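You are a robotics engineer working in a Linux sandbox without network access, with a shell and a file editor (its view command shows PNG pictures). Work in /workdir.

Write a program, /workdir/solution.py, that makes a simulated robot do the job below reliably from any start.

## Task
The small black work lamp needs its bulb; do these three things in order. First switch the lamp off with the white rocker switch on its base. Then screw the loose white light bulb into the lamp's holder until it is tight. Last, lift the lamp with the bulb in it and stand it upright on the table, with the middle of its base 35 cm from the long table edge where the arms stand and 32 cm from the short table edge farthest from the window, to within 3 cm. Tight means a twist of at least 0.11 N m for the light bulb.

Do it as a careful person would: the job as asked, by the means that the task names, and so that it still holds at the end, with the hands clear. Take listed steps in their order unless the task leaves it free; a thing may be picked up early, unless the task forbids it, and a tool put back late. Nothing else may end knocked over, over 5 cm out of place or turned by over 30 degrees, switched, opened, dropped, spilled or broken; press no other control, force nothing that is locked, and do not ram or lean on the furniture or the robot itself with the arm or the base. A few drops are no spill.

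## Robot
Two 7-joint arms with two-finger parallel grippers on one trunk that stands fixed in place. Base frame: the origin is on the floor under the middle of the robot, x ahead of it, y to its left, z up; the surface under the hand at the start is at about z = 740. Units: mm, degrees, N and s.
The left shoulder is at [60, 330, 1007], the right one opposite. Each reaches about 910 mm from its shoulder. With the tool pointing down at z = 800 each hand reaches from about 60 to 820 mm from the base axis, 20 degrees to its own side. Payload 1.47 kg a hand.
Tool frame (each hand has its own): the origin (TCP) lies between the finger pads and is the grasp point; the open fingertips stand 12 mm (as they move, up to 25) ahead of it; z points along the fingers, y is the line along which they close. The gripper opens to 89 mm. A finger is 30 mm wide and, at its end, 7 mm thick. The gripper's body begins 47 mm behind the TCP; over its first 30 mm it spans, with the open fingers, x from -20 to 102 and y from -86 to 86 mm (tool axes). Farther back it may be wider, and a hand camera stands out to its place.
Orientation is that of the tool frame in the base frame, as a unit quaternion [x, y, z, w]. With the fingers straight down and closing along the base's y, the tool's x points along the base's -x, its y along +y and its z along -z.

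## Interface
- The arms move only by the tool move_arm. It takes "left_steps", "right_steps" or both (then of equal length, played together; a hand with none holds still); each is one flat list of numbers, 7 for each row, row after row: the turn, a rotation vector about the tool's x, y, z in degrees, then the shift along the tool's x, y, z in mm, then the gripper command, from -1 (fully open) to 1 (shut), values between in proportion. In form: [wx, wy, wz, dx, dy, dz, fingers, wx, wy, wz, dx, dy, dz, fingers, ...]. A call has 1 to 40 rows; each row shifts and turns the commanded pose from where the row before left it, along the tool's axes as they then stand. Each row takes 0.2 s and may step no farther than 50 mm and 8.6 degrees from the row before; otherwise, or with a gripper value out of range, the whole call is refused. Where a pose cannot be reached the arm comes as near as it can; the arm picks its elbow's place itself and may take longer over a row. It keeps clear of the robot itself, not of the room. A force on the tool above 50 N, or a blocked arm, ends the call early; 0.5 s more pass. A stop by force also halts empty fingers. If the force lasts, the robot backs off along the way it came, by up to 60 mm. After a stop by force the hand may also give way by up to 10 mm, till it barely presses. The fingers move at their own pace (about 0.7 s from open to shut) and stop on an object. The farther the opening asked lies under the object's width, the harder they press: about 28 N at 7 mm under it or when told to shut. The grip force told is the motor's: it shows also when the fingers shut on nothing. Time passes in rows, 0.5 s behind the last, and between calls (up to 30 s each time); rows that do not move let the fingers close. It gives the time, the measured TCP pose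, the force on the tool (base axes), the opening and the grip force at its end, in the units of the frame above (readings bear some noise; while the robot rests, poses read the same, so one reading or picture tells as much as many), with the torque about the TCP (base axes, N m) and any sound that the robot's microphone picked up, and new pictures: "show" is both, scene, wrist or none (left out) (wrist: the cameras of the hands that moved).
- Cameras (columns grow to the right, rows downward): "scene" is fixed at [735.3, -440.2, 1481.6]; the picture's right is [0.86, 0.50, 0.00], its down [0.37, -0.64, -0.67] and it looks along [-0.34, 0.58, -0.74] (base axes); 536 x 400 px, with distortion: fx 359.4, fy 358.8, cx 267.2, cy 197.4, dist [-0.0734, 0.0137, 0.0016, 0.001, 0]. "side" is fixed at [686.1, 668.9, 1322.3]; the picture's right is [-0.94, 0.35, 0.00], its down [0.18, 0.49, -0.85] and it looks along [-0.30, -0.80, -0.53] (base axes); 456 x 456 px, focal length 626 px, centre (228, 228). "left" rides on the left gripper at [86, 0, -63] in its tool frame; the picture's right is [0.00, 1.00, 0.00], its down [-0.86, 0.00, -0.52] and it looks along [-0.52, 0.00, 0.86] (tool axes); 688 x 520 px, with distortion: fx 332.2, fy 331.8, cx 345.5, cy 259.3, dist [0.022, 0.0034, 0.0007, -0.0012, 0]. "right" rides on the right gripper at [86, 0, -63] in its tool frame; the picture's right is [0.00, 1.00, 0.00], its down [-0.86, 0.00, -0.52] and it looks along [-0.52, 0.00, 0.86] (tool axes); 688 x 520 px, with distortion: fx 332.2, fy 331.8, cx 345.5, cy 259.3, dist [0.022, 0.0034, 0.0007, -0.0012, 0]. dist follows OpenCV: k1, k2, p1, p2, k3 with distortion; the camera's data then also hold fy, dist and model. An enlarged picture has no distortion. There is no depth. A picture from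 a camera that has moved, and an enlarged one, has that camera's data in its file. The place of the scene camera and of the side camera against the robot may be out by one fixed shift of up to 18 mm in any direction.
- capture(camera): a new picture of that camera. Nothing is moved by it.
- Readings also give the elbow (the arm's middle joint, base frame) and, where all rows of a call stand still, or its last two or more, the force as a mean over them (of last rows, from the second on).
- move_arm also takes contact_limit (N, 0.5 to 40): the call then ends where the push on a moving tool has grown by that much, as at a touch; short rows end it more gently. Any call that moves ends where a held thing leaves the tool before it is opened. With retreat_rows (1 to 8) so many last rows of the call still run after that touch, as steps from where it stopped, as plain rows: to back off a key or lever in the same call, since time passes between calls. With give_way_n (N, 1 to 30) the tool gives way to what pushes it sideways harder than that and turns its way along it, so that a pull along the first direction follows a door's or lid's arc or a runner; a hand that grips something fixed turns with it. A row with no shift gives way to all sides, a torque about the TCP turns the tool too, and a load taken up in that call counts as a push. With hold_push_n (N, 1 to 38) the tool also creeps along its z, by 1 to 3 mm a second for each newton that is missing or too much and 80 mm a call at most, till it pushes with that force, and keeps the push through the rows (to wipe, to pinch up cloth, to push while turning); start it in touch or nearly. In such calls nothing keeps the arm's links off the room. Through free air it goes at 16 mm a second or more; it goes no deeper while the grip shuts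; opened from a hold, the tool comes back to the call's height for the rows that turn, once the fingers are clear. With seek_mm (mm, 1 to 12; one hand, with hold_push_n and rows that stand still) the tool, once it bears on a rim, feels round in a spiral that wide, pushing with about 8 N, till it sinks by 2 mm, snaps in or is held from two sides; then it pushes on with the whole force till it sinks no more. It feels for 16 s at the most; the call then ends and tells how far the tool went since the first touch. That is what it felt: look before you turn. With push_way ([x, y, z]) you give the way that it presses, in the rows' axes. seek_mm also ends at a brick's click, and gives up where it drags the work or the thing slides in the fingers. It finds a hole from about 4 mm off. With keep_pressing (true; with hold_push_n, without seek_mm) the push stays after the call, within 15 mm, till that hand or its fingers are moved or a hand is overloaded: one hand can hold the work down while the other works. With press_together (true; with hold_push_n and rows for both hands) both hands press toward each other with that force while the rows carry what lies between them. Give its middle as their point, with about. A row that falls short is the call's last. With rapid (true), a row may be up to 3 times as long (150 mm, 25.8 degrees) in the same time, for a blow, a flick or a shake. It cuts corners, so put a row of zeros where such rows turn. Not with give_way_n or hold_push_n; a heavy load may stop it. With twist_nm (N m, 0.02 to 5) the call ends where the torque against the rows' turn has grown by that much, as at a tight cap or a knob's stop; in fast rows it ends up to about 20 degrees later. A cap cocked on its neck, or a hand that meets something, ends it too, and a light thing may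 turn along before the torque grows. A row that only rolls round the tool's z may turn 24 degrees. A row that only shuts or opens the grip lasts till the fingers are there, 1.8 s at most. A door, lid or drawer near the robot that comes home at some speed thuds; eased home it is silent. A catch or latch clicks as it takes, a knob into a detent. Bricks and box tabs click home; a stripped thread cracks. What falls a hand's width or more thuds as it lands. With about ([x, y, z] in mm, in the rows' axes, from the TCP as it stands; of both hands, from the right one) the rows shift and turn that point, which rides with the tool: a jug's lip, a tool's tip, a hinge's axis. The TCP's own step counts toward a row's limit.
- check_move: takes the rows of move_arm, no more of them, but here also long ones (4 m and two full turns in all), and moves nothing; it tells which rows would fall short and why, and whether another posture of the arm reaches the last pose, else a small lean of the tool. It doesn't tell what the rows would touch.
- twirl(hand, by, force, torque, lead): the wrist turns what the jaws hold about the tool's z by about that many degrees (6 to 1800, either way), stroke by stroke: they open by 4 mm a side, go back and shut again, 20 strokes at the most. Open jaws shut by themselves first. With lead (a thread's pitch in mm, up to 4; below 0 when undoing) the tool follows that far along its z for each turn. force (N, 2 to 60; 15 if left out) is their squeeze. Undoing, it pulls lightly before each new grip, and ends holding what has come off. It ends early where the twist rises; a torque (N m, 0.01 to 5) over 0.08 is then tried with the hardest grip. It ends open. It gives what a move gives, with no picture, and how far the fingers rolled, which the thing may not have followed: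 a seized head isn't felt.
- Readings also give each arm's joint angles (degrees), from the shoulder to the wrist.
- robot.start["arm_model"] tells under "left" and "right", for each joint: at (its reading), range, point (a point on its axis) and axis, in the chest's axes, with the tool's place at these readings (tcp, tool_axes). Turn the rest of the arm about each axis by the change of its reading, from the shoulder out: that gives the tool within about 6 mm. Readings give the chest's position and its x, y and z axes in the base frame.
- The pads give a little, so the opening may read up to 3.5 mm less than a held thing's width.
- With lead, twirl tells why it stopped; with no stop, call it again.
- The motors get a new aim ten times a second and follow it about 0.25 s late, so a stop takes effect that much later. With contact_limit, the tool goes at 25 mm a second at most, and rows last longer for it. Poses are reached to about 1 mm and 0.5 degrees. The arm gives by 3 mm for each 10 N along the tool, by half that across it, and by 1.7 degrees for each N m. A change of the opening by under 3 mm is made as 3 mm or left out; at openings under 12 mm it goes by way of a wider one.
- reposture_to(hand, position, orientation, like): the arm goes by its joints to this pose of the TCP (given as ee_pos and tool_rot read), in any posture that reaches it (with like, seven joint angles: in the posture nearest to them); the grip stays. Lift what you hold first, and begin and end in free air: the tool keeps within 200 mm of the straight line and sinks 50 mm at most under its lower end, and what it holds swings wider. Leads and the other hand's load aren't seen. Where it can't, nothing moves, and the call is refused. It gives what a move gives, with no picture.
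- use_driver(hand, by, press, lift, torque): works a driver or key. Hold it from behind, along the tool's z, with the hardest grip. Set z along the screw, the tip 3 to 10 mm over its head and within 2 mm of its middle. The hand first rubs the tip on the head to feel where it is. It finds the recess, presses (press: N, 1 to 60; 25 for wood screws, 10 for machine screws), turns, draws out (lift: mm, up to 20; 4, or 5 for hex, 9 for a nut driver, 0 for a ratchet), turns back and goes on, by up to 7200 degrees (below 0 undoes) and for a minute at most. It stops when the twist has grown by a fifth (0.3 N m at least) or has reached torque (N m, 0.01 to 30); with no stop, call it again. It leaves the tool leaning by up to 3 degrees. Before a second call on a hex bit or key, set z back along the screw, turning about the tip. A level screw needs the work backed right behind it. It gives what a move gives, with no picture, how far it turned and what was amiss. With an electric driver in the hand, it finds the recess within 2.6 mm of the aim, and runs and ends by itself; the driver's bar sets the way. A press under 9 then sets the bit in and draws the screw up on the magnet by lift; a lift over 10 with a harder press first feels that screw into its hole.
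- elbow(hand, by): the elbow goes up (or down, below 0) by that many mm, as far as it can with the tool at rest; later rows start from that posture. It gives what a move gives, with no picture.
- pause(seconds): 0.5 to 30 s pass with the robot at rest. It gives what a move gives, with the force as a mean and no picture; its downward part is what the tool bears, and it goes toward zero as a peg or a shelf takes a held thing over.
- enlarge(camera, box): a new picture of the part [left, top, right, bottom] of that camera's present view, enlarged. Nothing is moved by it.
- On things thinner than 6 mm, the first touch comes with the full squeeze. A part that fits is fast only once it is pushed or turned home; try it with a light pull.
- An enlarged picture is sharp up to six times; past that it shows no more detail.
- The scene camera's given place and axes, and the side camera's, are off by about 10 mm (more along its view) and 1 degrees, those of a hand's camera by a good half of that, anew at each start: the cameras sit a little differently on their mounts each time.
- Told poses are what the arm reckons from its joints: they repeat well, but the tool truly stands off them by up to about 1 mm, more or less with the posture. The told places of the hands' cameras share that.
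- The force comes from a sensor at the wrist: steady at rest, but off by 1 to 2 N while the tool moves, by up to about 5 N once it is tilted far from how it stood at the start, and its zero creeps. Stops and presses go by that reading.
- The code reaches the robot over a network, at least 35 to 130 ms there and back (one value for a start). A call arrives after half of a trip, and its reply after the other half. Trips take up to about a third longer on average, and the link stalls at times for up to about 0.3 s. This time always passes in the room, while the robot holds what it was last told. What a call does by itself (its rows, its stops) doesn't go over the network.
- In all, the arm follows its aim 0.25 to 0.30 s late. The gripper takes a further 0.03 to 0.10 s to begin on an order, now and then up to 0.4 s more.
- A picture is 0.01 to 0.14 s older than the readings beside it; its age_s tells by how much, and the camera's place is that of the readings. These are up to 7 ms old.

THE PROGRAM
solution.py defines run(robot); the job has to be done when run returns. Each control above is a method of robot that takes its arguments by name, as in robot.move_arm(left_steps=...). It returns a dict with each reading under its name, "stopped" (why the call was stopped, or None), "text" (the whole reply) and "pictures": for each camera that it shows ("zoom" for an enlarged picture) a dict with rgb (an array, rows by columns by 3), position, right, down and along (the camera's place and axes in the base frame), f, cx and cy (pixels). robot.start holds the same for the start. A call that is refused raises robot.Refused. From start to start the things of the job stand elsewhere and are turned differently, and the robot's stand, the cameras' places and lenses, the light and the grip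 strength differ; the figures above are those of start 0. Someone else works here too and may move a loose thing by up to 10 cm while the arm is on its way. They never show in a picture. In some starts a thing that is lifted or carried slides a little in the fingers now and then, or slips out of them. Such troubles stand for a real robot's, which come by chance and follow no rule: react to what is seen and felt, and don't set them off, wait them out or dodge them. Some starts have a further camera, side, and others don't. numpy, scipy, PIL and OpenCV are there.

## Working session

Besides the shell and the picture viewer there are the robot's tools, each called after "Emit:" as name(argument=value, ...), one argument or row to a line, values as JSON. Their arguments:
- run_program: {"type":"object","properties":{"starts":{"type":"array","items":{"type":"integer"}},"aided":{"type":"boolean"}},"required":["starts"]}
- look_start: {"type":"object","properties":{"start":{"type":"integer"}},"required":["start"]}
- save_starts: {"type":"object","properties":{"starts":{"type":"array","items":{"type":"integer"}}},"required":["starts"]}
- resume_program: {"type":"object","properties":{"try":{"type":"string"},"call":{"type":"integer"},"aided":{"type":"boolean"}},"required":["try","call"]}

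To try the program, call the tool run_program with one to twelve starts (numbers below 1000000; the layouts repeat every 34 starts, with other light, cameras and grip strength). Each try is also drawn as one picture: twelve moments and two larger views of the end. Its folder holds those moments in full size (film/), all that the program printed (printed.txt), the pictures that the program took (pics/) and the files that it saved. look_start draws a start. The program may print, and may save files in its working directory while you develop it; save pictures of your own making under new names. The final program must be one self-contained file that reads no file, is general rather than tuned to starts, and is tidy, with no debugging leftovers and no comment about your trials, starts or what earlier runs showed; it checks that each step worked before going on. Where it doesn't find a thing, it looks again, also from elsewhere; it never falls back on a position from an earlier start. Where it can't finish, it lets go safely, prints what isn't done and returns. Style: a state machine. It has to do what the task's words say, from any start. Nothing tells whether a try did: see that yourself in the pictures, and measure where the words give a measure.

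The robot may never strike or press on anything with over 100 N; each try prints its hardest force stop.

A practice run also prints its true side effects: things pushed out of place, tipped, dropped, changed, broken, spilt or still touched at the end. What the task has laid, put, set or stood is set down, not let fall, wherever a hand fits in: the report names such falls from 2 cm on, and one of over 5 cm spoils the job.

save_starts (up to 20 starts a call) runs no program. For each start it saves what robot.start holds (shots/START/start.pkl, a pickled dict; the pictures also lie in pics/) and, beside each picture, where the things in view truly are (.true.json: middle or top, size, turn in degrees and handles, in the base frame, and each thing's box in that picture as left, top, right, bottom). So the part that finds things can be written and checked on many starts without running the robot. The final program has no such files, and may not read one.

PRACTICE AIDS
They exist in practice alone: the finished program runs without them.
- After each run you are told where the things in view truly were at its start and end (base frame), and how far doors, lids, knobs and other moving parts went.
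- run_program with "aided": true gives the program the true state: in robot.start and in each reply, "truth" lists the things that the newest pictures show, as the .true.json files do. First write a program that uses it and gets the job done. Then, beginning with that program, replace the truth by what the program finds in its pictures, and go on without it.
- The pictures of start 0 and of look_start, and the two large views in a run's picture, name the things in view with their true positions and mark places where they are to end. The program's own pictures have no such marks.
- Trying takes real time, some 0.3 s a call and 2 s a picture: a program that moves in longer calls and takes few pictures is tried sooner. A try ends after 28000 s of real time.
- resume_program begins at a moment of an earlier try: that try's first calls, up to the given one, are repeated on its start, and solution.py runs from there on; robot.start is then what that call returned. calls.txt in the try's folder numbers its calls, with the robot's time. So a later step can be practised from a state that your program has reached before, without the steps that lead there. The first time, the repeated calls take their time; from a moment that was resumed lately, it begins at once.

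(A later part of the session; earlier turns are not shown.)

```bash
cd /workdir && ls && wc -l src/*.py && cat src/k_job.py
```

```text
S.py
build.sh
c1.py
c2.py
c3.py
cal.py
cal2.py
cd1.py
cd2.py
dg.py
e1.py
e2.py
ed.py
exp1.py
exp2.py
exp3.py
exp4.py
exp5.py
exp6.py
fe.py
fz.py
g.py
harness.py
hb.py
hoop.py
kin.py
lb.py
lg.py
lib0.py
log.txt
ly.py
montage.py
p2.py
pics
pk.py
pl.py
pl2.py
pr.py
ps.py
rf.py
rk.py
rs.py
runs
shots
show.py
smoke.py
solution.py
sp.py
src
src_018
src_024
start0
t1.py
t10.py
t11.py
t12.py
t2.py
t20.py
t21.py
t22.py
t3.py
t4.py
t5.py
t6.py
t7.py
t8.py
t9.py
te.py
truth.py
u1.py
u2.py
v
vf.py
viz.py
  111 src/a_base.py
   68 src/b_view.py
   45 src/c_find.py
  254 src/d_fit.py
   85 src/e_rocker.py
   79 src/f_room.py
  221 src/g_arm.py
  155 src/h_plan.py
  139 src/i_sight.py
  103 src/j_options.py
  343 src/k_job.py
 1603 total


# ---------------------------------------------------------------- the job

PRESS_FORCES, OUTWARD_DRAG = (14, 25, 38), 0.3
PUSH = 9.0
SNUG_TWIST, TIGHT_TWIST = 0.11, 0.17
TIGHTENING_STEP, TIGHTENING_STEPS = 2.5, 8
PATIENCE = 12


class Job:
    """Each state is a method that does one step, checks it, and gives the next state. Trouble leads to `recover`."""

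    def __init__(self, robot):
        readings = dict(robot.start)
        self.arms = [Arm(robot, readings, side) for side in ("left", "right")]
        self.planner = Planner(self.arms)
        self.sight = Sight(self.arms, self.planner)
        self.switched_off = self.inserted = self.tight = self.placed = self.clicked = False
        self.arm = self.held_bulb = self.held_lamp = None
        self.goal = self.socket_side = self.unwound_yaws = self.picked_at = self.stroke = self.way = None
        self.screwed, self.barred_sides = 0.0, []
        self.count = Counter()

    def run(self):
        state = self.survey
        while state and self.count["troubles"] < PATIENCE + 4:
            try:
                state = state()
            except Trouble as trouble:
                print(f"{state.__name__}: {trouble}")
                self.count["troubles"] += 1
                state = self.recover
        steps = {"switching the lamp off": self.switched_off, "screwing the bulb in": self.tight,
                 "standing the lamp at its place": self.placed}
        undone = [step for step, done in steps.items() if not done]
        print(f"Not done: {', '.join(undone)}." if undone else "The job is done.")

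    # ---- helpers

    @property
    def foot(self):
        return self.sight.lamp.pose.origin

    @property
    def patient(self):
        return max(self.count["troubles"], self.count["carries"]) < PATIENCE

    @property
    def free_arms(self):
        return [arm for arm in self.arms if not len(arm.load)]

    def near_arms(self, point):
        return sorted(self.arms, key=lambda arm: np.linalg.norm(arm.shoulder - point) - 200 * (arm is self.arm))

    def approach(self, options, opening, **how):
        option = self.planner.approach(options, opening, **how)
        self.arm = option.arm
        return option

    def grip_globe(self):
        if abs(self.arm.grip(SHUT) - 2 * GLOBE_RADIUS) > 4.5:
            self.arm.grip(AJAR)
            raise Trouble("the bulb is not between the fingers")

    def note_held_bulb(self, pose):
        """Notes where the bulb is while the hand has it; None when the hand has it no more."""
        self.held_bulb = pose and self.arm.pose.relative(pose)
        self.arm.load = self.held_bulb.place(BULB.hull) if pose else np.zeros((0, 3))

    def measure_held_bulb(self, view):
        last = self.arm.pose.absolute(self.held_bulb)
        pose = self.sight.measure_bulb(view, [last, held_bulb_guess(view, self.arm.pose, last.axes)], 2)
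        self.note_held_bulb(pose)
        return pose

    def measure_held_lamp(self):
        """Notes how the lamp hangs in the fingers, and gives how far it has sunk since the last look."""
        last = self.arm.pose.absolute(self.held_lamp)
        lamp = fit_lamp(self.arm.view(last.place(LAMP.hull)), last, 12, [Thing(BULB, last.shifted(SEATED * last.axes[:, 2]))])
        aloft = lamp.support > 0.48 and lamp.pose.origin[2] > TABLE_Z + LAMP_LIFT - 15
        if not aloft or abs(self.arm.read("width") - HOLDER_WIDTH) > HOLDER_SLACK:
            raise Trouble("the lamp slid in the fingers")
        self.held_lamp = self.arm.pose.relative(lamp.pose)
        return last.origin[2] - lamp.pose.origin[2]

    def bear_down(self, unloaded, push):
        """Presses the lamp straight onto the table, so that it neither turns along nor tilts."""
        for _ in range(5):
            excess = self.arm.read("force") - unloaded - push * UP
            if np.linalg.norm(excess) < 2.2:
                return
            self.arm.move([self.arm.pose.shifted(np.clip(excess * [0.25, 0.25, 0.5], -3, 3))], 1.5)

    def twist(self, degrees, rate, **stops):
        """Turns the held bulb clockwise and follows its thread down; tells whether the turn was stopped."""
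        start = self.arm.pose
        angles = np.linspace(0, degrees, int(np.ceil(degrees / rate)) + 1)[1:]
        stopped = self.arm.move([start.turned(-a, start.origin).shifted(-a / 360 * PITCH * UP) for a in angles], **stops)
        self.screwed -= np.degrees(turn_vector(self.arm.pose.axes @ start.axes.T)[2])
        return bool(stopped)

    def tighten(self, unloaded, untwisted):
        """Turns on in small steps, pressing harder at each; tells whether the wrist came to feel a tight bulb at rest."""
        for step in range(TIGHTENING_STEPS):
            self.bear_down(unloaded, PUSH + 1.5 * step)
            self.twist(TIGHTENING_STEP, TIGHTENING_STEP / 2)
            if (self.arm.read("ft_torque") - untwisted)[2] > TIGHT_TWIST:
                return True
        return False

    def next_step(self):
        if not self.switched_off:
            return self.press_switch
        if not self.inserted:
            return self.insert_bulb if self.held_bulb else self.pick_bulb
        return self.inspect_lamp if self.tight else self.reach_bulb

    # ---- states: finding the things

    def survey(self):
        sight = self.sight
        sight.survey(self.free_arms)
        (bare, likeness), (crowned, crown) = (best_place([lamp_likeness(view, GRID, with_bulb) for view in sight.surveyed])
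                                              for with_bulb in (False, True))
        if max(likeness, crown) < 0.3:
            raise Trouble("the lamp was not found")
        self.inserted = crown > 0.62 and not self.held_bulb
        sight.things.clear()
        if self.inserted:
            sight.expect_assembled(crowned, (INSERTED + SEATED) / 2)
        else:
            sight.expect("lamp", Pose(bare, UPRIGHT))
            self.tight, self.screwed = False, 0.0
        return self.study_lamp

    def study_lamp(self):
        sight = self.sight
        fits = [sight.measure_lamp(sight.look_at_lamp([arm], side + np.array([0, 15, -15, 30, -30])))
                for arm in self.free_arms[::-1] for side in (185, 255)]
        offness = sight.read_switch(fits) / len(fits)
        if self.count["presses"] and abs(offness) > 0.15:
            self.switched_off = offness > 0
        if self.goal is None:
            self.goal, self.socket_side = measure_table(sight.views)
        turns = unwinding_turns(sight.latest(len(fits)), self.foot, sight.yaw, self.socket_side)
        self.unwound_yaws = [sight.yaw + degrees for degrees in turns]
        return self.next_step() if self.inserted or self.held_bulb else self.find_bulb

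    def find_bulb(self):
        self.sight.find_bulb()
        return self.next_step()

    # ---- states: the switch

    def press_switch(self):
        planned = self.foot
        options = press_options(self.planner, self.free_arms, planned, self.sight.yaw)
        arm, (ready, pressed), _ = self.planner.approach(options, SHUT, margins=(10, 2, 6))
        self.sight.measure_lamp(arm)
        if np.linalg.norm(self.foot - planned) > 8:
            raise Trouble("the lamp has moved")
        above = pressed.shifted(self.foot - planned + 9 * UP)
        arm.creep([above])
        arm.settle(above)
        self.clicked = arm.press_down(PRESS_FORCES[min(self.count["presses"], 2)], OUTWARD_DRAG * heading(self.sight.yaw))
        self.count["presses"] += 1
        arm.go([ready], 15)
        self.sight.expect("lamp", self.sight.lamp.pose)
        return self.check_switch

    def check_switch(self):
        sight = self.sight
        offness = sight.read_switch([sight.measure_lamp(sight.look_at_switch(self.planner.working))])
        self.switched_off = offness > (-0.1 if self.clicked else max(0.3 - 0.1 * self.count["presses"], 0.0))
        if not self.switched_off and self.count["presses"] >= len(PRESS_FORCES):
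            raise Trouble("the switch is still on")
        return self.next_step()

    # ---- states: the bulb

    def pick_bulb(self):
        planned = self.sight.bulb.pose
        options = pick_options(self.planner, self.near_arms(planned.origin), planned, self.foot)
        arm, (_, grasp, lifted, *_), _ = self.approach(options, AJAR, margins=(2 if self.count["troubles"] else 15, 3, 3))
        bulb = self.sight.measure_bulb(arm.view(self.sight.bulb.hull), [planned], 8)
        grasp = grasp.shifted(bulb.origin - planned.origin)
        arm.creep([grasp.shifted(-45 * grasp.axes[:, 2]), grasp])
        arm.settle(grasp)
        self.grip_globe()
        del self.sight.things["bulb"]
        self.picked_at = on_table(bulb.origin)
        self.note_held_bulb(bulb)
        arm.go([lifted], 20)
        return self.insert_bulb

    def insert_bulb(self):
        arm, sight = self.arm, self.sight
        self.measure_held_bulb(arm.view(arm.pose.place(1.3 * arm.load)))
        wanted = azimuth(arm.pose.axes[:, 0]) - 35 * (self.count["insertions"] % 3)
        options = [Option(arm, insertion(self.held_bulb, self.foot, side), side)
                   for side in sorted(SIDES, key=lambda side: abs(wrap(side - wanted)))]
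        side = self.approach(options, 2 * GLOBE_RADIUS, step=25).detail
        self.measure_held_bulb(arm.view(arm.pose.place(1.3 * arm.load)))
        mouth = self.foot + RIM_HEIGHT * UP
        for _ in range(4):
            arm.creep([holding(self.held_bulb, on_table(mouth, HOVER_HEIGHT), side)])
            view = arm.view(np.r_[sight.lamp.hull, arm.pose.place(arm.load)])
            bulb = self.measure_held_bulb(view)
            lamp = Fit(view, LAMP, [sight.lamp.pose], 10, screens=[Thing(BULB, bulb)])
            if lamp.support < 0.55:
                raise Trouble("the holder is not where it was expected")
            mouth = lamp.pose.place(RIM_HEIGHT * UP)
            miss = (mouth - bulb.place(-CAP_DEPTH * UP)) * [1, 1, 0]
            if np.linalg.norm(miss) < 1.5 and bulb.axes[2, 2] > np.cos(np.radians(1.5)):
                break
        self.count["insertions"] += 1
        aim = arm.pose.shifted(miss)
        arm.move([aim.shifted(-2 * UP), aim.shifted(-32 * UP)], 2, contact_limit=6)
        height = arm.pose.place(self.held_bulb.origin)[2] - TABLE_Z
        if height > INSERTED + 4:
            raise Trouble("the cap did not go into the holder")
        arm.grip(AJAR)
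        self.note_held_bulb(None)
        sight.expect_assembled(self.foot, INSERTED)
        sight.measure_assembled(arm)
        self.inserted = True
        return self.reach_bulb

    def reach_bulb(self):
        globe = self.sight.bulb.pose.origin
        self.stroke = self.approach(stroke_options(self.planner, self.near_arms(globe), globe), AJAR).detail
        return self.grip_bulb

    def grip_bulb(self):
        self.sight.measure_assembled(self.arm)
        self.arm.settle(swing(self.stroke, self.sight.bulb.pose.origin)[0])
        return self.screw_bulb

    def screw_bulb(self):
        arm = self.arm
        unloaded, untwisted = arm.force_at_rest(), arm.read("ft_torque")
        self.grip_globe()
        self.bear_down(unloaded, PUSH)
        stopped = self.twist(self.stroke.span - TIGHTENING_STEPS * TIGHTENING_STEP, 5, twist_nm=SNUG_TWIST)
        snug = stopped or (arm.read("ft_torque") - untwisted)[2] > SNUG_TWIST
        firm = snug and self.tighten(unloaded, untwisted)
        self.bear_down(unloaded, 0.0)
        arm.grip(AJAR)
        if firm:
            self.tight = self.sight.measure_assembled(arm)[1] < SEATED + (3.0 if self.screwed > 650 else 1.5)
            if not self.tight:
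                raise Trouble("the bulb binds before it is seated")
            return self.inspect_lamp
        if self.screwed > 1100:
            raise Trouble("the bulb does not get tight")
        arm.go(swing(self.stroke, self.sight.bulb.pose.origin)[:1])
        return self.grip_bulb

    # ---- states: the lamp

    def inspect_lamp(self):
        lamp, _ = self.sight.measure_assembled(self.sight.look_at_switch(self.near_arms(self.foot)))
        if self.sight.read_switch([lamp]) < -0.15:
            raise Trouble("the switch looks on again")
        upright = lamp.pose.axes[2, 2] > np.cos(np.radians(2.5))
        self.placed = self.count["carries"] > 0 and upright and np.linalg.norm(self.foot - self.goal) < 12
        return self.finish if self.placed or not self.patient else self.lift_lamp

    def lift_lamp(self):
        planned, winding = self.foot, self.unwound_yaws[0] - self.sight.yaw
        options = carry_options(self.near_arms((planned + self.goal) / 2), planned, self.goal, winding)
        options = sorted(options, key=lambda option: sum(abs(wrap(option.detail - side)) < 25 for side in self.barred_sides))
        arm, (ready, take, lifted, *way, _, _), side = self.approach(options, NARROW)
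        self.sight.measure_assembled(arm)
        take, lifted = take.shifted(self.foot - planned), lifted.shifted(self.foot - planned)
        if not arm.feel_way(take) or abs(arm.grip(SHUT) - HOLDER_WIDTH) > HOLDER_SLACK:
            self.barred_sides.append(side)
            arm.grip(NARROW)
            arm.creep([ready])
            raise Trouble("the fingers did not get to the holder")
        self.barred_sides.clear()
        self.held_lamp = arm.pose.relative(self.sight.lamp.pose)
        arm.go([lifted], 8)
        self.count["carries"] += 1
        self.measure_held_lamp()
        self.way = path([arm.pose, *way], 5, 3)
        return self.carry_lamp

    def carry_lamp(self):
        """Carries the lamp a short way on, and looks whether it has slid; a stop without a slide is a tug of the cord."""
        arm = self.arm
        start, stretch, self.way = arm.pose, self.way[:8], self.way[8:]
        stopped = arm.move(stretch, 6.5, 4, contact_limit=3.5)
        if self.measure_held_lamp() < 2 and stopped:
            arm.go(path([arm.pose, start], 5, 3)[:4], 6.5, 4)
            self.count["tugs"] += 1
            if self.count["tugs"] % 2 == 0:
                self.unwound_yaws.reverse()
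            raise Trouble("the lamp was held back on its way")
        return self.carry_lamp if self.way else self.set_lamp_down

    def set_lamp_down(self):
        arm, held, self.held_lamp = self.arm, self.held_lamp, None
        arm.move([Pose(on_table(arm.pose.origin, HOLDER_GRIP_HEIGHT - 8), arm.pose.axes)], 2, contact_limit=10)
        arm.grip(NARROW)
        self.sight.yaw += azimuth(-arm.pose.axes[:, 2]) % 360 - azimuth(-held.axes[2]) % 360
        self.sight.expect_assembled(on_table(arm.pose.absolute(held).place(HOLDER_GRIP_HEIGHT * UP)), SEATED)
        arm.creep([stepped_back(arm.pose)])
        return self.inspect_lamp

    # ---- states: after trouble, and at the end

    def recover(self):
        if self.held_lamp:
            return self.set_lamp_down
        if self.held_bulb and abs(self.arm.grip(SHUT) - 2 * GLOBE_RADIUS) > 6:
            self.note_held_bulb(None)
        for arm in self.arms:
            if arm in self.free_arms and arm.opening == SHUT and arm.read("width") > 3:
                arm.grip(AJAR)
            self.planner.park(arm)
        if self.patient:
            return self.survey
        return self.put_bulb_back if self.held_bulb else None

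    def put_bulb_back(self):
        options = [Option(self.arm, [holding(self.held_bulb, self.picked_at + (CAP_DEPTH + up) * UP, side) for up in (40, -5)])
                   for side in SIDES]
        arm, (_, down), _ = self.approach(options, 2 * GLOBE_RADIUS, step=25)
        arm.move([down], 2, contact_limit=4)
        arm.grip(AJAR)
        self.note_held_bulb(None)
        return self.finish

    def finish(self):
        for arm in self.arms:
            self.planner.park(arm)


def run(robot):
    Job(robot).run()
```

```bash
cd /workdir && cat src/g_arm.py && cat build.sh && cat lg.py dg.py
```

```text
# ---------------------------------------------------------------- the arms

OPEN, AJAR, NARROW, SHUT = 89.0, 72.0, 54.0, 0.0
CAMERA_PLACE = np.array([86.0, 0.0, -63.0])
CAMERA_AXES = unit(np.array([[0.0, 1.0, 0.0], [-0.855, 0.0, -0.518], [-0.518, 0.0, 0.855]]))
CAMERA_DIP = 58.8


class Gripper:
    """The gripper at one opening, with its camera and the wrist, as boxes and as points all over them."""

    def __init__(self, width):
        self.reach = tip = np.interp(width, [35, 54, 71, 89], [24.5, 22.0, 18.5, 12.0])
        pad = width / 2
        finger = [(-15, 15, pad, pad + 6.5, tip - 40, tip, 10), (-8, 8, pad + 6, pad + 13, tip - 50, tip - 8, 10),
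                  (-14, 14, pad + 6, pad + 27, -46, -20, 14)]
        body = [(-14, 14, 30, 50 + 0.41 * width, -68, -33, 14), (-25, 25, 0, 50, -80, -46, 13),
                (-35, 35, 0, 50, -150, -80, 25), (-55, -32, 0, 15, -118, -78, 20), (70, 108, 0, 15, -100, -62, 13),
                (37, 80, 0, 13, -125, -90, 22), (-35, 35, 0, 35, -290, -150, 35)]
        half = np.concatenate([list(itertools.product(*(np.linspace(a, b, int(np.ceil((b - a) / box[6])) + 1)
                                                        for a, b in zip(box[0:6:2], box[1:6:2])))) for box in finger + body])
        self.points = np.unique(np.r_[half, half * [1, -1, 1]], axis=0)
        self.lows, self.highs = np.array(finger)[:, 0:6:2] - 1, np.array(finger)[:, 1:6:2] + 1

    def hides(self, points, eye):
        ray = points[:, None] + np.linspace(0, 1, 100)[:, None] * (eye - points)[:, None]
        ray[..., 1] = np.abs(ray[..., 1])
        return np.all((ray[..., None, :] > self.lows) & (ray[..., None, :] < self.highs), axis=-1).any((1, 2))


class Arm:
    """One arm: its readings, its motions, and a model of its joints that tells where a motion will take them."""

    def __init__(self, robot, readings, side):
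        self.robot, self.readings, self.side = robot, readings, side
        self.opening, self.heard = OPEN, ""
        self.load = np.zeros((0, 3))
        self.mount = np.zeros(6)
        model = readings["arm_model"][side]
        chest = Pose(np.array(readings["chest position"]), np.array(readings["chest axes"]).T)
        self.rest, self.limits = np.radians(model["at"]), np.radians(model["range"]).T
        self.pivots, self.hinges = chest.place(np.array(model["point"])), unit(np.array(model["axis"]) @ chest.axes.T)
        self.rest_pose = Pose(chest.place(np.array(model["tcp"])), self.pose.axes)
        self.shoulder = self.pivots[0]

    def read(self, name):
        return np.array(self.readings[f"{self.side}_{name}"], float)

    @property
    def pose(self):
        return Pose(self.read("ee_pos"), Rotation.from_quat(self.read("tool_rot")).as_matrix())

    @property
    def joints(self):
        return np.radians(self.read("joint angles"))

    @property
    def hand(self):
        return Thing(Gripper(self.read("width")), self.pose)

    def forward(self, joints):
        """The tool's pose, and a point and the axis of each joint."""
        rotation, shift = np.eye(3), np.zeros(3)
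        pivots, hinges = np.empty((7, 3)), np.empty((7, 3))
        for k in range(7):
            pivots[k], hinges[k] = rotation @ self.pivots[k] + shift, rotation @ self.hinges[k]
            rotation = rotation @ turn(self.hinges[k] * (joints[k] - self.rest[k]))
            shift = pivots[k] - rotation @ self.pivots[k]
        return Pose(rotation @ self.rest_pose.origin + shift, rotation @ self.rest_pose.axes), pivots, hinges

    def forearm(self, joints):
        """Points inside the forearm and the wrist's housing, which is wide along the sixth joint's axis."""
        _, pivots, hinges = self.forward(joints)
        back = hinges[4] * np.sign(hinges[4] @ (pivots[3] - pivots[4]))
        return np.array([pivots[4] + along * back + aside * hinges[5] for along in range(0, 300, 60) for aside in (-45, 45)])

    def solve(self, joints, goal, swivel=None):
        """The least change of `joints` that reaches the nearby pose `goal`; `swivel` draws the third joint that way."""
        for _ in range(2 if swivel is None else 4):
            pose, pivots, hinges = self.forward(joints)
            jacobian = np.vstack([np.cross(hinges, pose.origin - pivots).T / 300, hinges.T])
            error = np.r_[(goal.origin - pose.origin) / 300, turn_vector(goal.axes @ pose.axes.T)]
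            drift = np.zeros(7)
            if swivel is not None:
                drift[2] = np.clip(np.radians(swivel) - joints[2], -0.15, 0.15)
            step = np.linalg.solve(jacobian @ jacobian.T + 1e-4 * np.eye(6), error - jacobian @ drift)
            joints = joints + drift + jacobian.T @ step
        return joints

    def follow(self, joints, poses):
        """The postures that the arm goes through along `poses`, or None where it can't do so with ease."""
        postures = []
        for pose in poses:
            before, joints = joints, self.solve(joints, pose)
            room = np.minimum(joints - self.limits[0], self.limits[1] - joints)
            room_before = np.minimum(before - self.limits[0], self.limits[1] - before)
            cramped = (room < np.radians(4)) & (room < room_before)
            if cramped.any() or np.abs(joints - before).max() > np.radians(22) or joints[3] < np.radians(40):
                return None
            postures.append(joints)
        return postures

    def postures(self, goal):
        """Elbow-up postures that reach `goal`."""
        for swivel in (0, -30, 30):
            joints = self.rest
            for pose in path([self.rest_pose, goal], 40, 12) + [goal]:
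                joints = self.solve(joints, pose, swivel)
            joints = self.solve(joints, goal)
            joints[::2] = np.radians(wrap(np.degrees(joints[::2])))
            if max(self.forward(joints)[0].gap(goal)) < 1:
                yield joints

    def call(self, control, **arguments):
        try:
            reply = getattr(self.robot, control)(**arguments)
        except self.robot.Refused as refusal:
            raise Trouble(f"{control} was refused ({refusal})") from refusal
        self.readings.update({name: value for name, value in reply.items() if name.startswith(("left_", "right_"))})
        self.heard = str(reply.get("heard"))
        return reply

    def rows(self, poses, step=40.0, angle=8.0):
        poses = [self.pose] + path([self.pose, *poses], step, angle)
        fingers = 1 - 2 * self.opening / OPEN
        return [[*np.degrees(turn_vector(a.axes.T @ b.axes)), *a.local(b.origin), fingers] for a, b in zip(poses, poses[1:])]

    def move(self, poses, step=40.0, angle=8.0, **stops):
        """Goes through `poses` in straight lines; gives the reason if the motion was stopped."""
        rows = self.rows(poses, step, angle)
        for k in range(0, len(rows), 40):
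            steps = {f"{self.side}_steps": np.ravel(rows[k:k + 40]).tolist()}
            stopped = self.call("move_arm", **steps, **stops)["stopped"]
            if stopped:
                return stopped
        return None

    def go(self, poses, step=40.0, angle=8.0, **stops):
        """A motion through free air, which has to arrive."""
        stopped = self.move(poses, step, angle, **stops)
        distance, angle = self.pose.gap(poses[-1])
        if stopped or distance > 12 or angle > 5:
            raise Trouble(f"the {self.side} hand did not get there ({stopped or 'out of reach'})")

    def creep(self, poses):
        """A slow motion close to things, which ends at a touch."""
        self.go(poses, 5, 5, contact_limit=12)

    def settle(self, goal):
        for _ in range(2):
            distance, angle = self.pose.gap(goal)
            if distance > 1.0 or angle > 0.8:
                self.go([goal], 10, 4)

    def grip(self, opening):
        self.opening = opening
        self.move([self.pose])
        return float(self.read("width"))

    def reposture(self, pose, joints):
        self.call("reposture_to", hand=self.side, position=pose.origin.tolist(), like=np.degrees(joints).tolist(),
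                  orientation=Rotation.from_matrix(pose.axes).as_quat().tolist())
        if self.pose.gap(pose)[0] > 12:
            raise Trouble(f"the {self.side} arm did not change its posture")

    def go_home(self):
        """Takes an easy posture with the fingers down, in front of the shoulder."""
        home = Pose(on_table(self.shoulder + 340 * heading(10 * np.sign(self.shoulder[1])), 330), leaning(180, 0))
        self.reposture(home, next(self.postures(home), self.rest))

    def change_posture(self, pose, joints):
        try:
            self.reposture(pose, joints)
        except Trouble:
            self.go_home()
            self.reposture(pose, joints)

    def force_at_rest(self):
        self.call("pause", seconds=0.5)
        return self.read("force")

    def feel_way(self, goal):
        """Creeps to `goal` so gently that a cord in the way is felt; tells whether the way was free."""
        unloaded = self.force_at_rest()
        for limit in (2.5, 2.5, 4.0):
            stopped = self.move([goal], 4, contact_limit=limit)
            if np.linalg.norm(self.force_at_rest() - unloaded) > 1.5:
                return False
            if not stopped:
                return True
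        return False

    def press_down(self, most, drag):
        """Presses in short, slow pushes until something clicks or the force is `most`, and tells whether it clicked.

        The hand is steered so that it also pulls sideways, by `drag` for each newton. It ends where it began.
        """
        unloaded, felt, pushes = self.force_at_rest(), np.zeros(3), []
        while len(pushes) < 20 and felt[2] < most and "click" not in self.heard:
            pushes.append(np.clip(0.2 * (felt + felt[2] * drag), -1.5, 1.5) * [1, 1, 0] - 2 * UP)
            if self.move([self.pose.shifted(pushes[-1])], 0.7):
                break
            felt = self.read("force") - unloaded
        clicked = "click" in self.heard
        self.move([self.pose.shifted(-sum(pushes))], 8)
        return clicked

    def view(self, points=None):
        """A picture of the hand's camera: all of it, or enlarged round `points`."""
        if points is None:
            return View(self.call("capture", camera=self.side)["pictures"][self.side], self.mount, self.hand)
        picture = self.readings["pictures"][self.side]
        local = (self.pose.local(points) - CAMERA_PLACE) @ CAMERA_AXES.T - self.mount[:3]
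        uv = picture["f"] * local[:, :2] / np.maximum(local[:, 2:], 1.0) + [picture["cx"], picture["cy"]]
        size = np.array(picture["rgb"].shape[1::-1])
        extent = size * min(1.0, np.max((np.ptp(uv, axis=0) + 50) / size))
        corner = np.clip((uv.min(0) + uv.max(0) - extent) / 2, 0, size - extent)
        box = np.r_[corner, corner + extent].astype(int).tolist()
        return View(self.call("enlarge", camera=self.side, box=box)["pictures"]["zoom"], self.mount, self.hand)
#!/bin/bash
cd /workdir; cat src/*.py > S.py
if [ "$1" = final ]; then cp S.py solution.py; else
ST=$(python - <<'P'
import re
s=open('/workdir/src/k_job.py').read(); s=s[s.index('# ---- states'):]
print([n for n in re.findall(r'def (\w+)\(self\):',s) if n!='next_step'])
P
)
(cat S.py; echo "_STATES=$ST"; cat harness.py) > solution.py; fi
python -c "import solution"
python smoke.py | tail -1; rm -f pics.pkl fits.pkl heights.npy; python -m pyflakes S.py 2>/dev/null | head
import sys,glob,re
d=sorted(glob.glob(f'runs/{sys.argv[1]}_start{sys.argv[2]}'))[0]
o=sys.argv[3] if len(sys.argv)>3 else ''
L=open(glob.glob(d+'/**/log.txt',recursive=True)[0]).read().split('\n')
if len(sys.argv)>4: L=eval('L['+sys.argv[4]+']')
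for l in L:
    if 'c' not in o and l.startswith(' c') and not('STOP' in l and 's' in o): continue
    if 'q' not in o: l=re.sub(r' q\[[^\]]*\]','',l)
    if 't' not in o: l=re.sub(r' T\[\S+ \S+ ',' Tz[',l)
    print(l[:200])
# digest of runs: python dg.py RUN
import sys,glob,re,pickle,numpy as np
for d in sorted(sum([glob.glob(f'runs/{r}_start*') for r in sys.argv[1:]],[]),key=lambda d:(d[:8],int(d.split('start')[1]))):
    try: L=open(d+'/log.txt').read().split('\n')
    except FileNotFoundError: print(d,'no log'); continue
    s=int(d.split('start')[1]); st=None; sup={}; out=[]; lampyaw=bulbyaw=None; rel0=None; rel=None; strokes=0; scr=''; H=[]; rock=[]; fmax=0; places=[]; tilt=0; unw=[]; lp=None; walk0=None; walk=None; y0=None; dy=None; carries=0
    for l in L:
        if l.startswith('=='):
            st=l.split()[1]
            if st=='reach_bulb' and rel0 is None and lampyaw is not None: rel0=bulbyaw-lampyaw; walk0=lp; y0=lampyaw
            if st=='inspect_lamp' and walk is None and walk0 is not None: walk=np.linalg.norm((lp-walk0)[:2]); dy=(lampyaw-y0+180)%360-180
            carries+=st=='carry_lamp'
        m=re.match(r'  fit (\w)\w+ .*sup([\d.]+)/',l)
        if m: k=st[:3]+m[1]; sup[k]=min(sup.get(k,1),float(m[2]))
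        m=re.match(r'  TRUTH (work lamp|light bulb) (\[.*\]) yaw (\S+) tilt (\S+)',l)
        if m:
            if m[1]=='work lamp': lampyaw=float(m[3]); lp=np.array(eval(m[2])); tilt=max(tilt,float(m[4]))
            else: bulbyaw=float(m[3])
        if l.startswith('  screwed'): strokes+=1; scr=l.split()[1]
        if l.startswith('  height'): H.append(float(l.split()[1]))
        if l.startswith('  rocker'): rock.append(l.split()[-1].strip(']'))
        if l.startswith('  place'): places.append(l.split()[-1][1:])
        if l.startswith('  goal'): unw.append(l.split()[-1])
        if l.startswith('!!') and 'job is done' not in l or 'TRUTH other' in l or 'Traceback' in l: out.append(l[:110])
        m=re.search(r' F\[([^\]]*)\]',l)
        if m: fmax=max(fmax,np.linalg.norm([float(x) for x in m[1].split()]))
    if rel0 is not None: rel=720-(bulbyaw-lampyaw-rel0+180)%360+180
    low=sorted(sup.items(),key=lambda kv:kv[1])[:2]
    print(f'{d[5:8]} {s}(L{s%34}) str{strokes}/{scr} rel{rel} H{H and H[-1]} walk{walk if walk is None else round(walk)}/{dy} tilt{tilt:.0f} unw',*unw,f'car{carries} rock',*rock,'like',*places[:4],'low',*[f'{k}{v}' for k,v in low],f'F{fmax:.0f}')
    for o in out: print('     ',o)
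```

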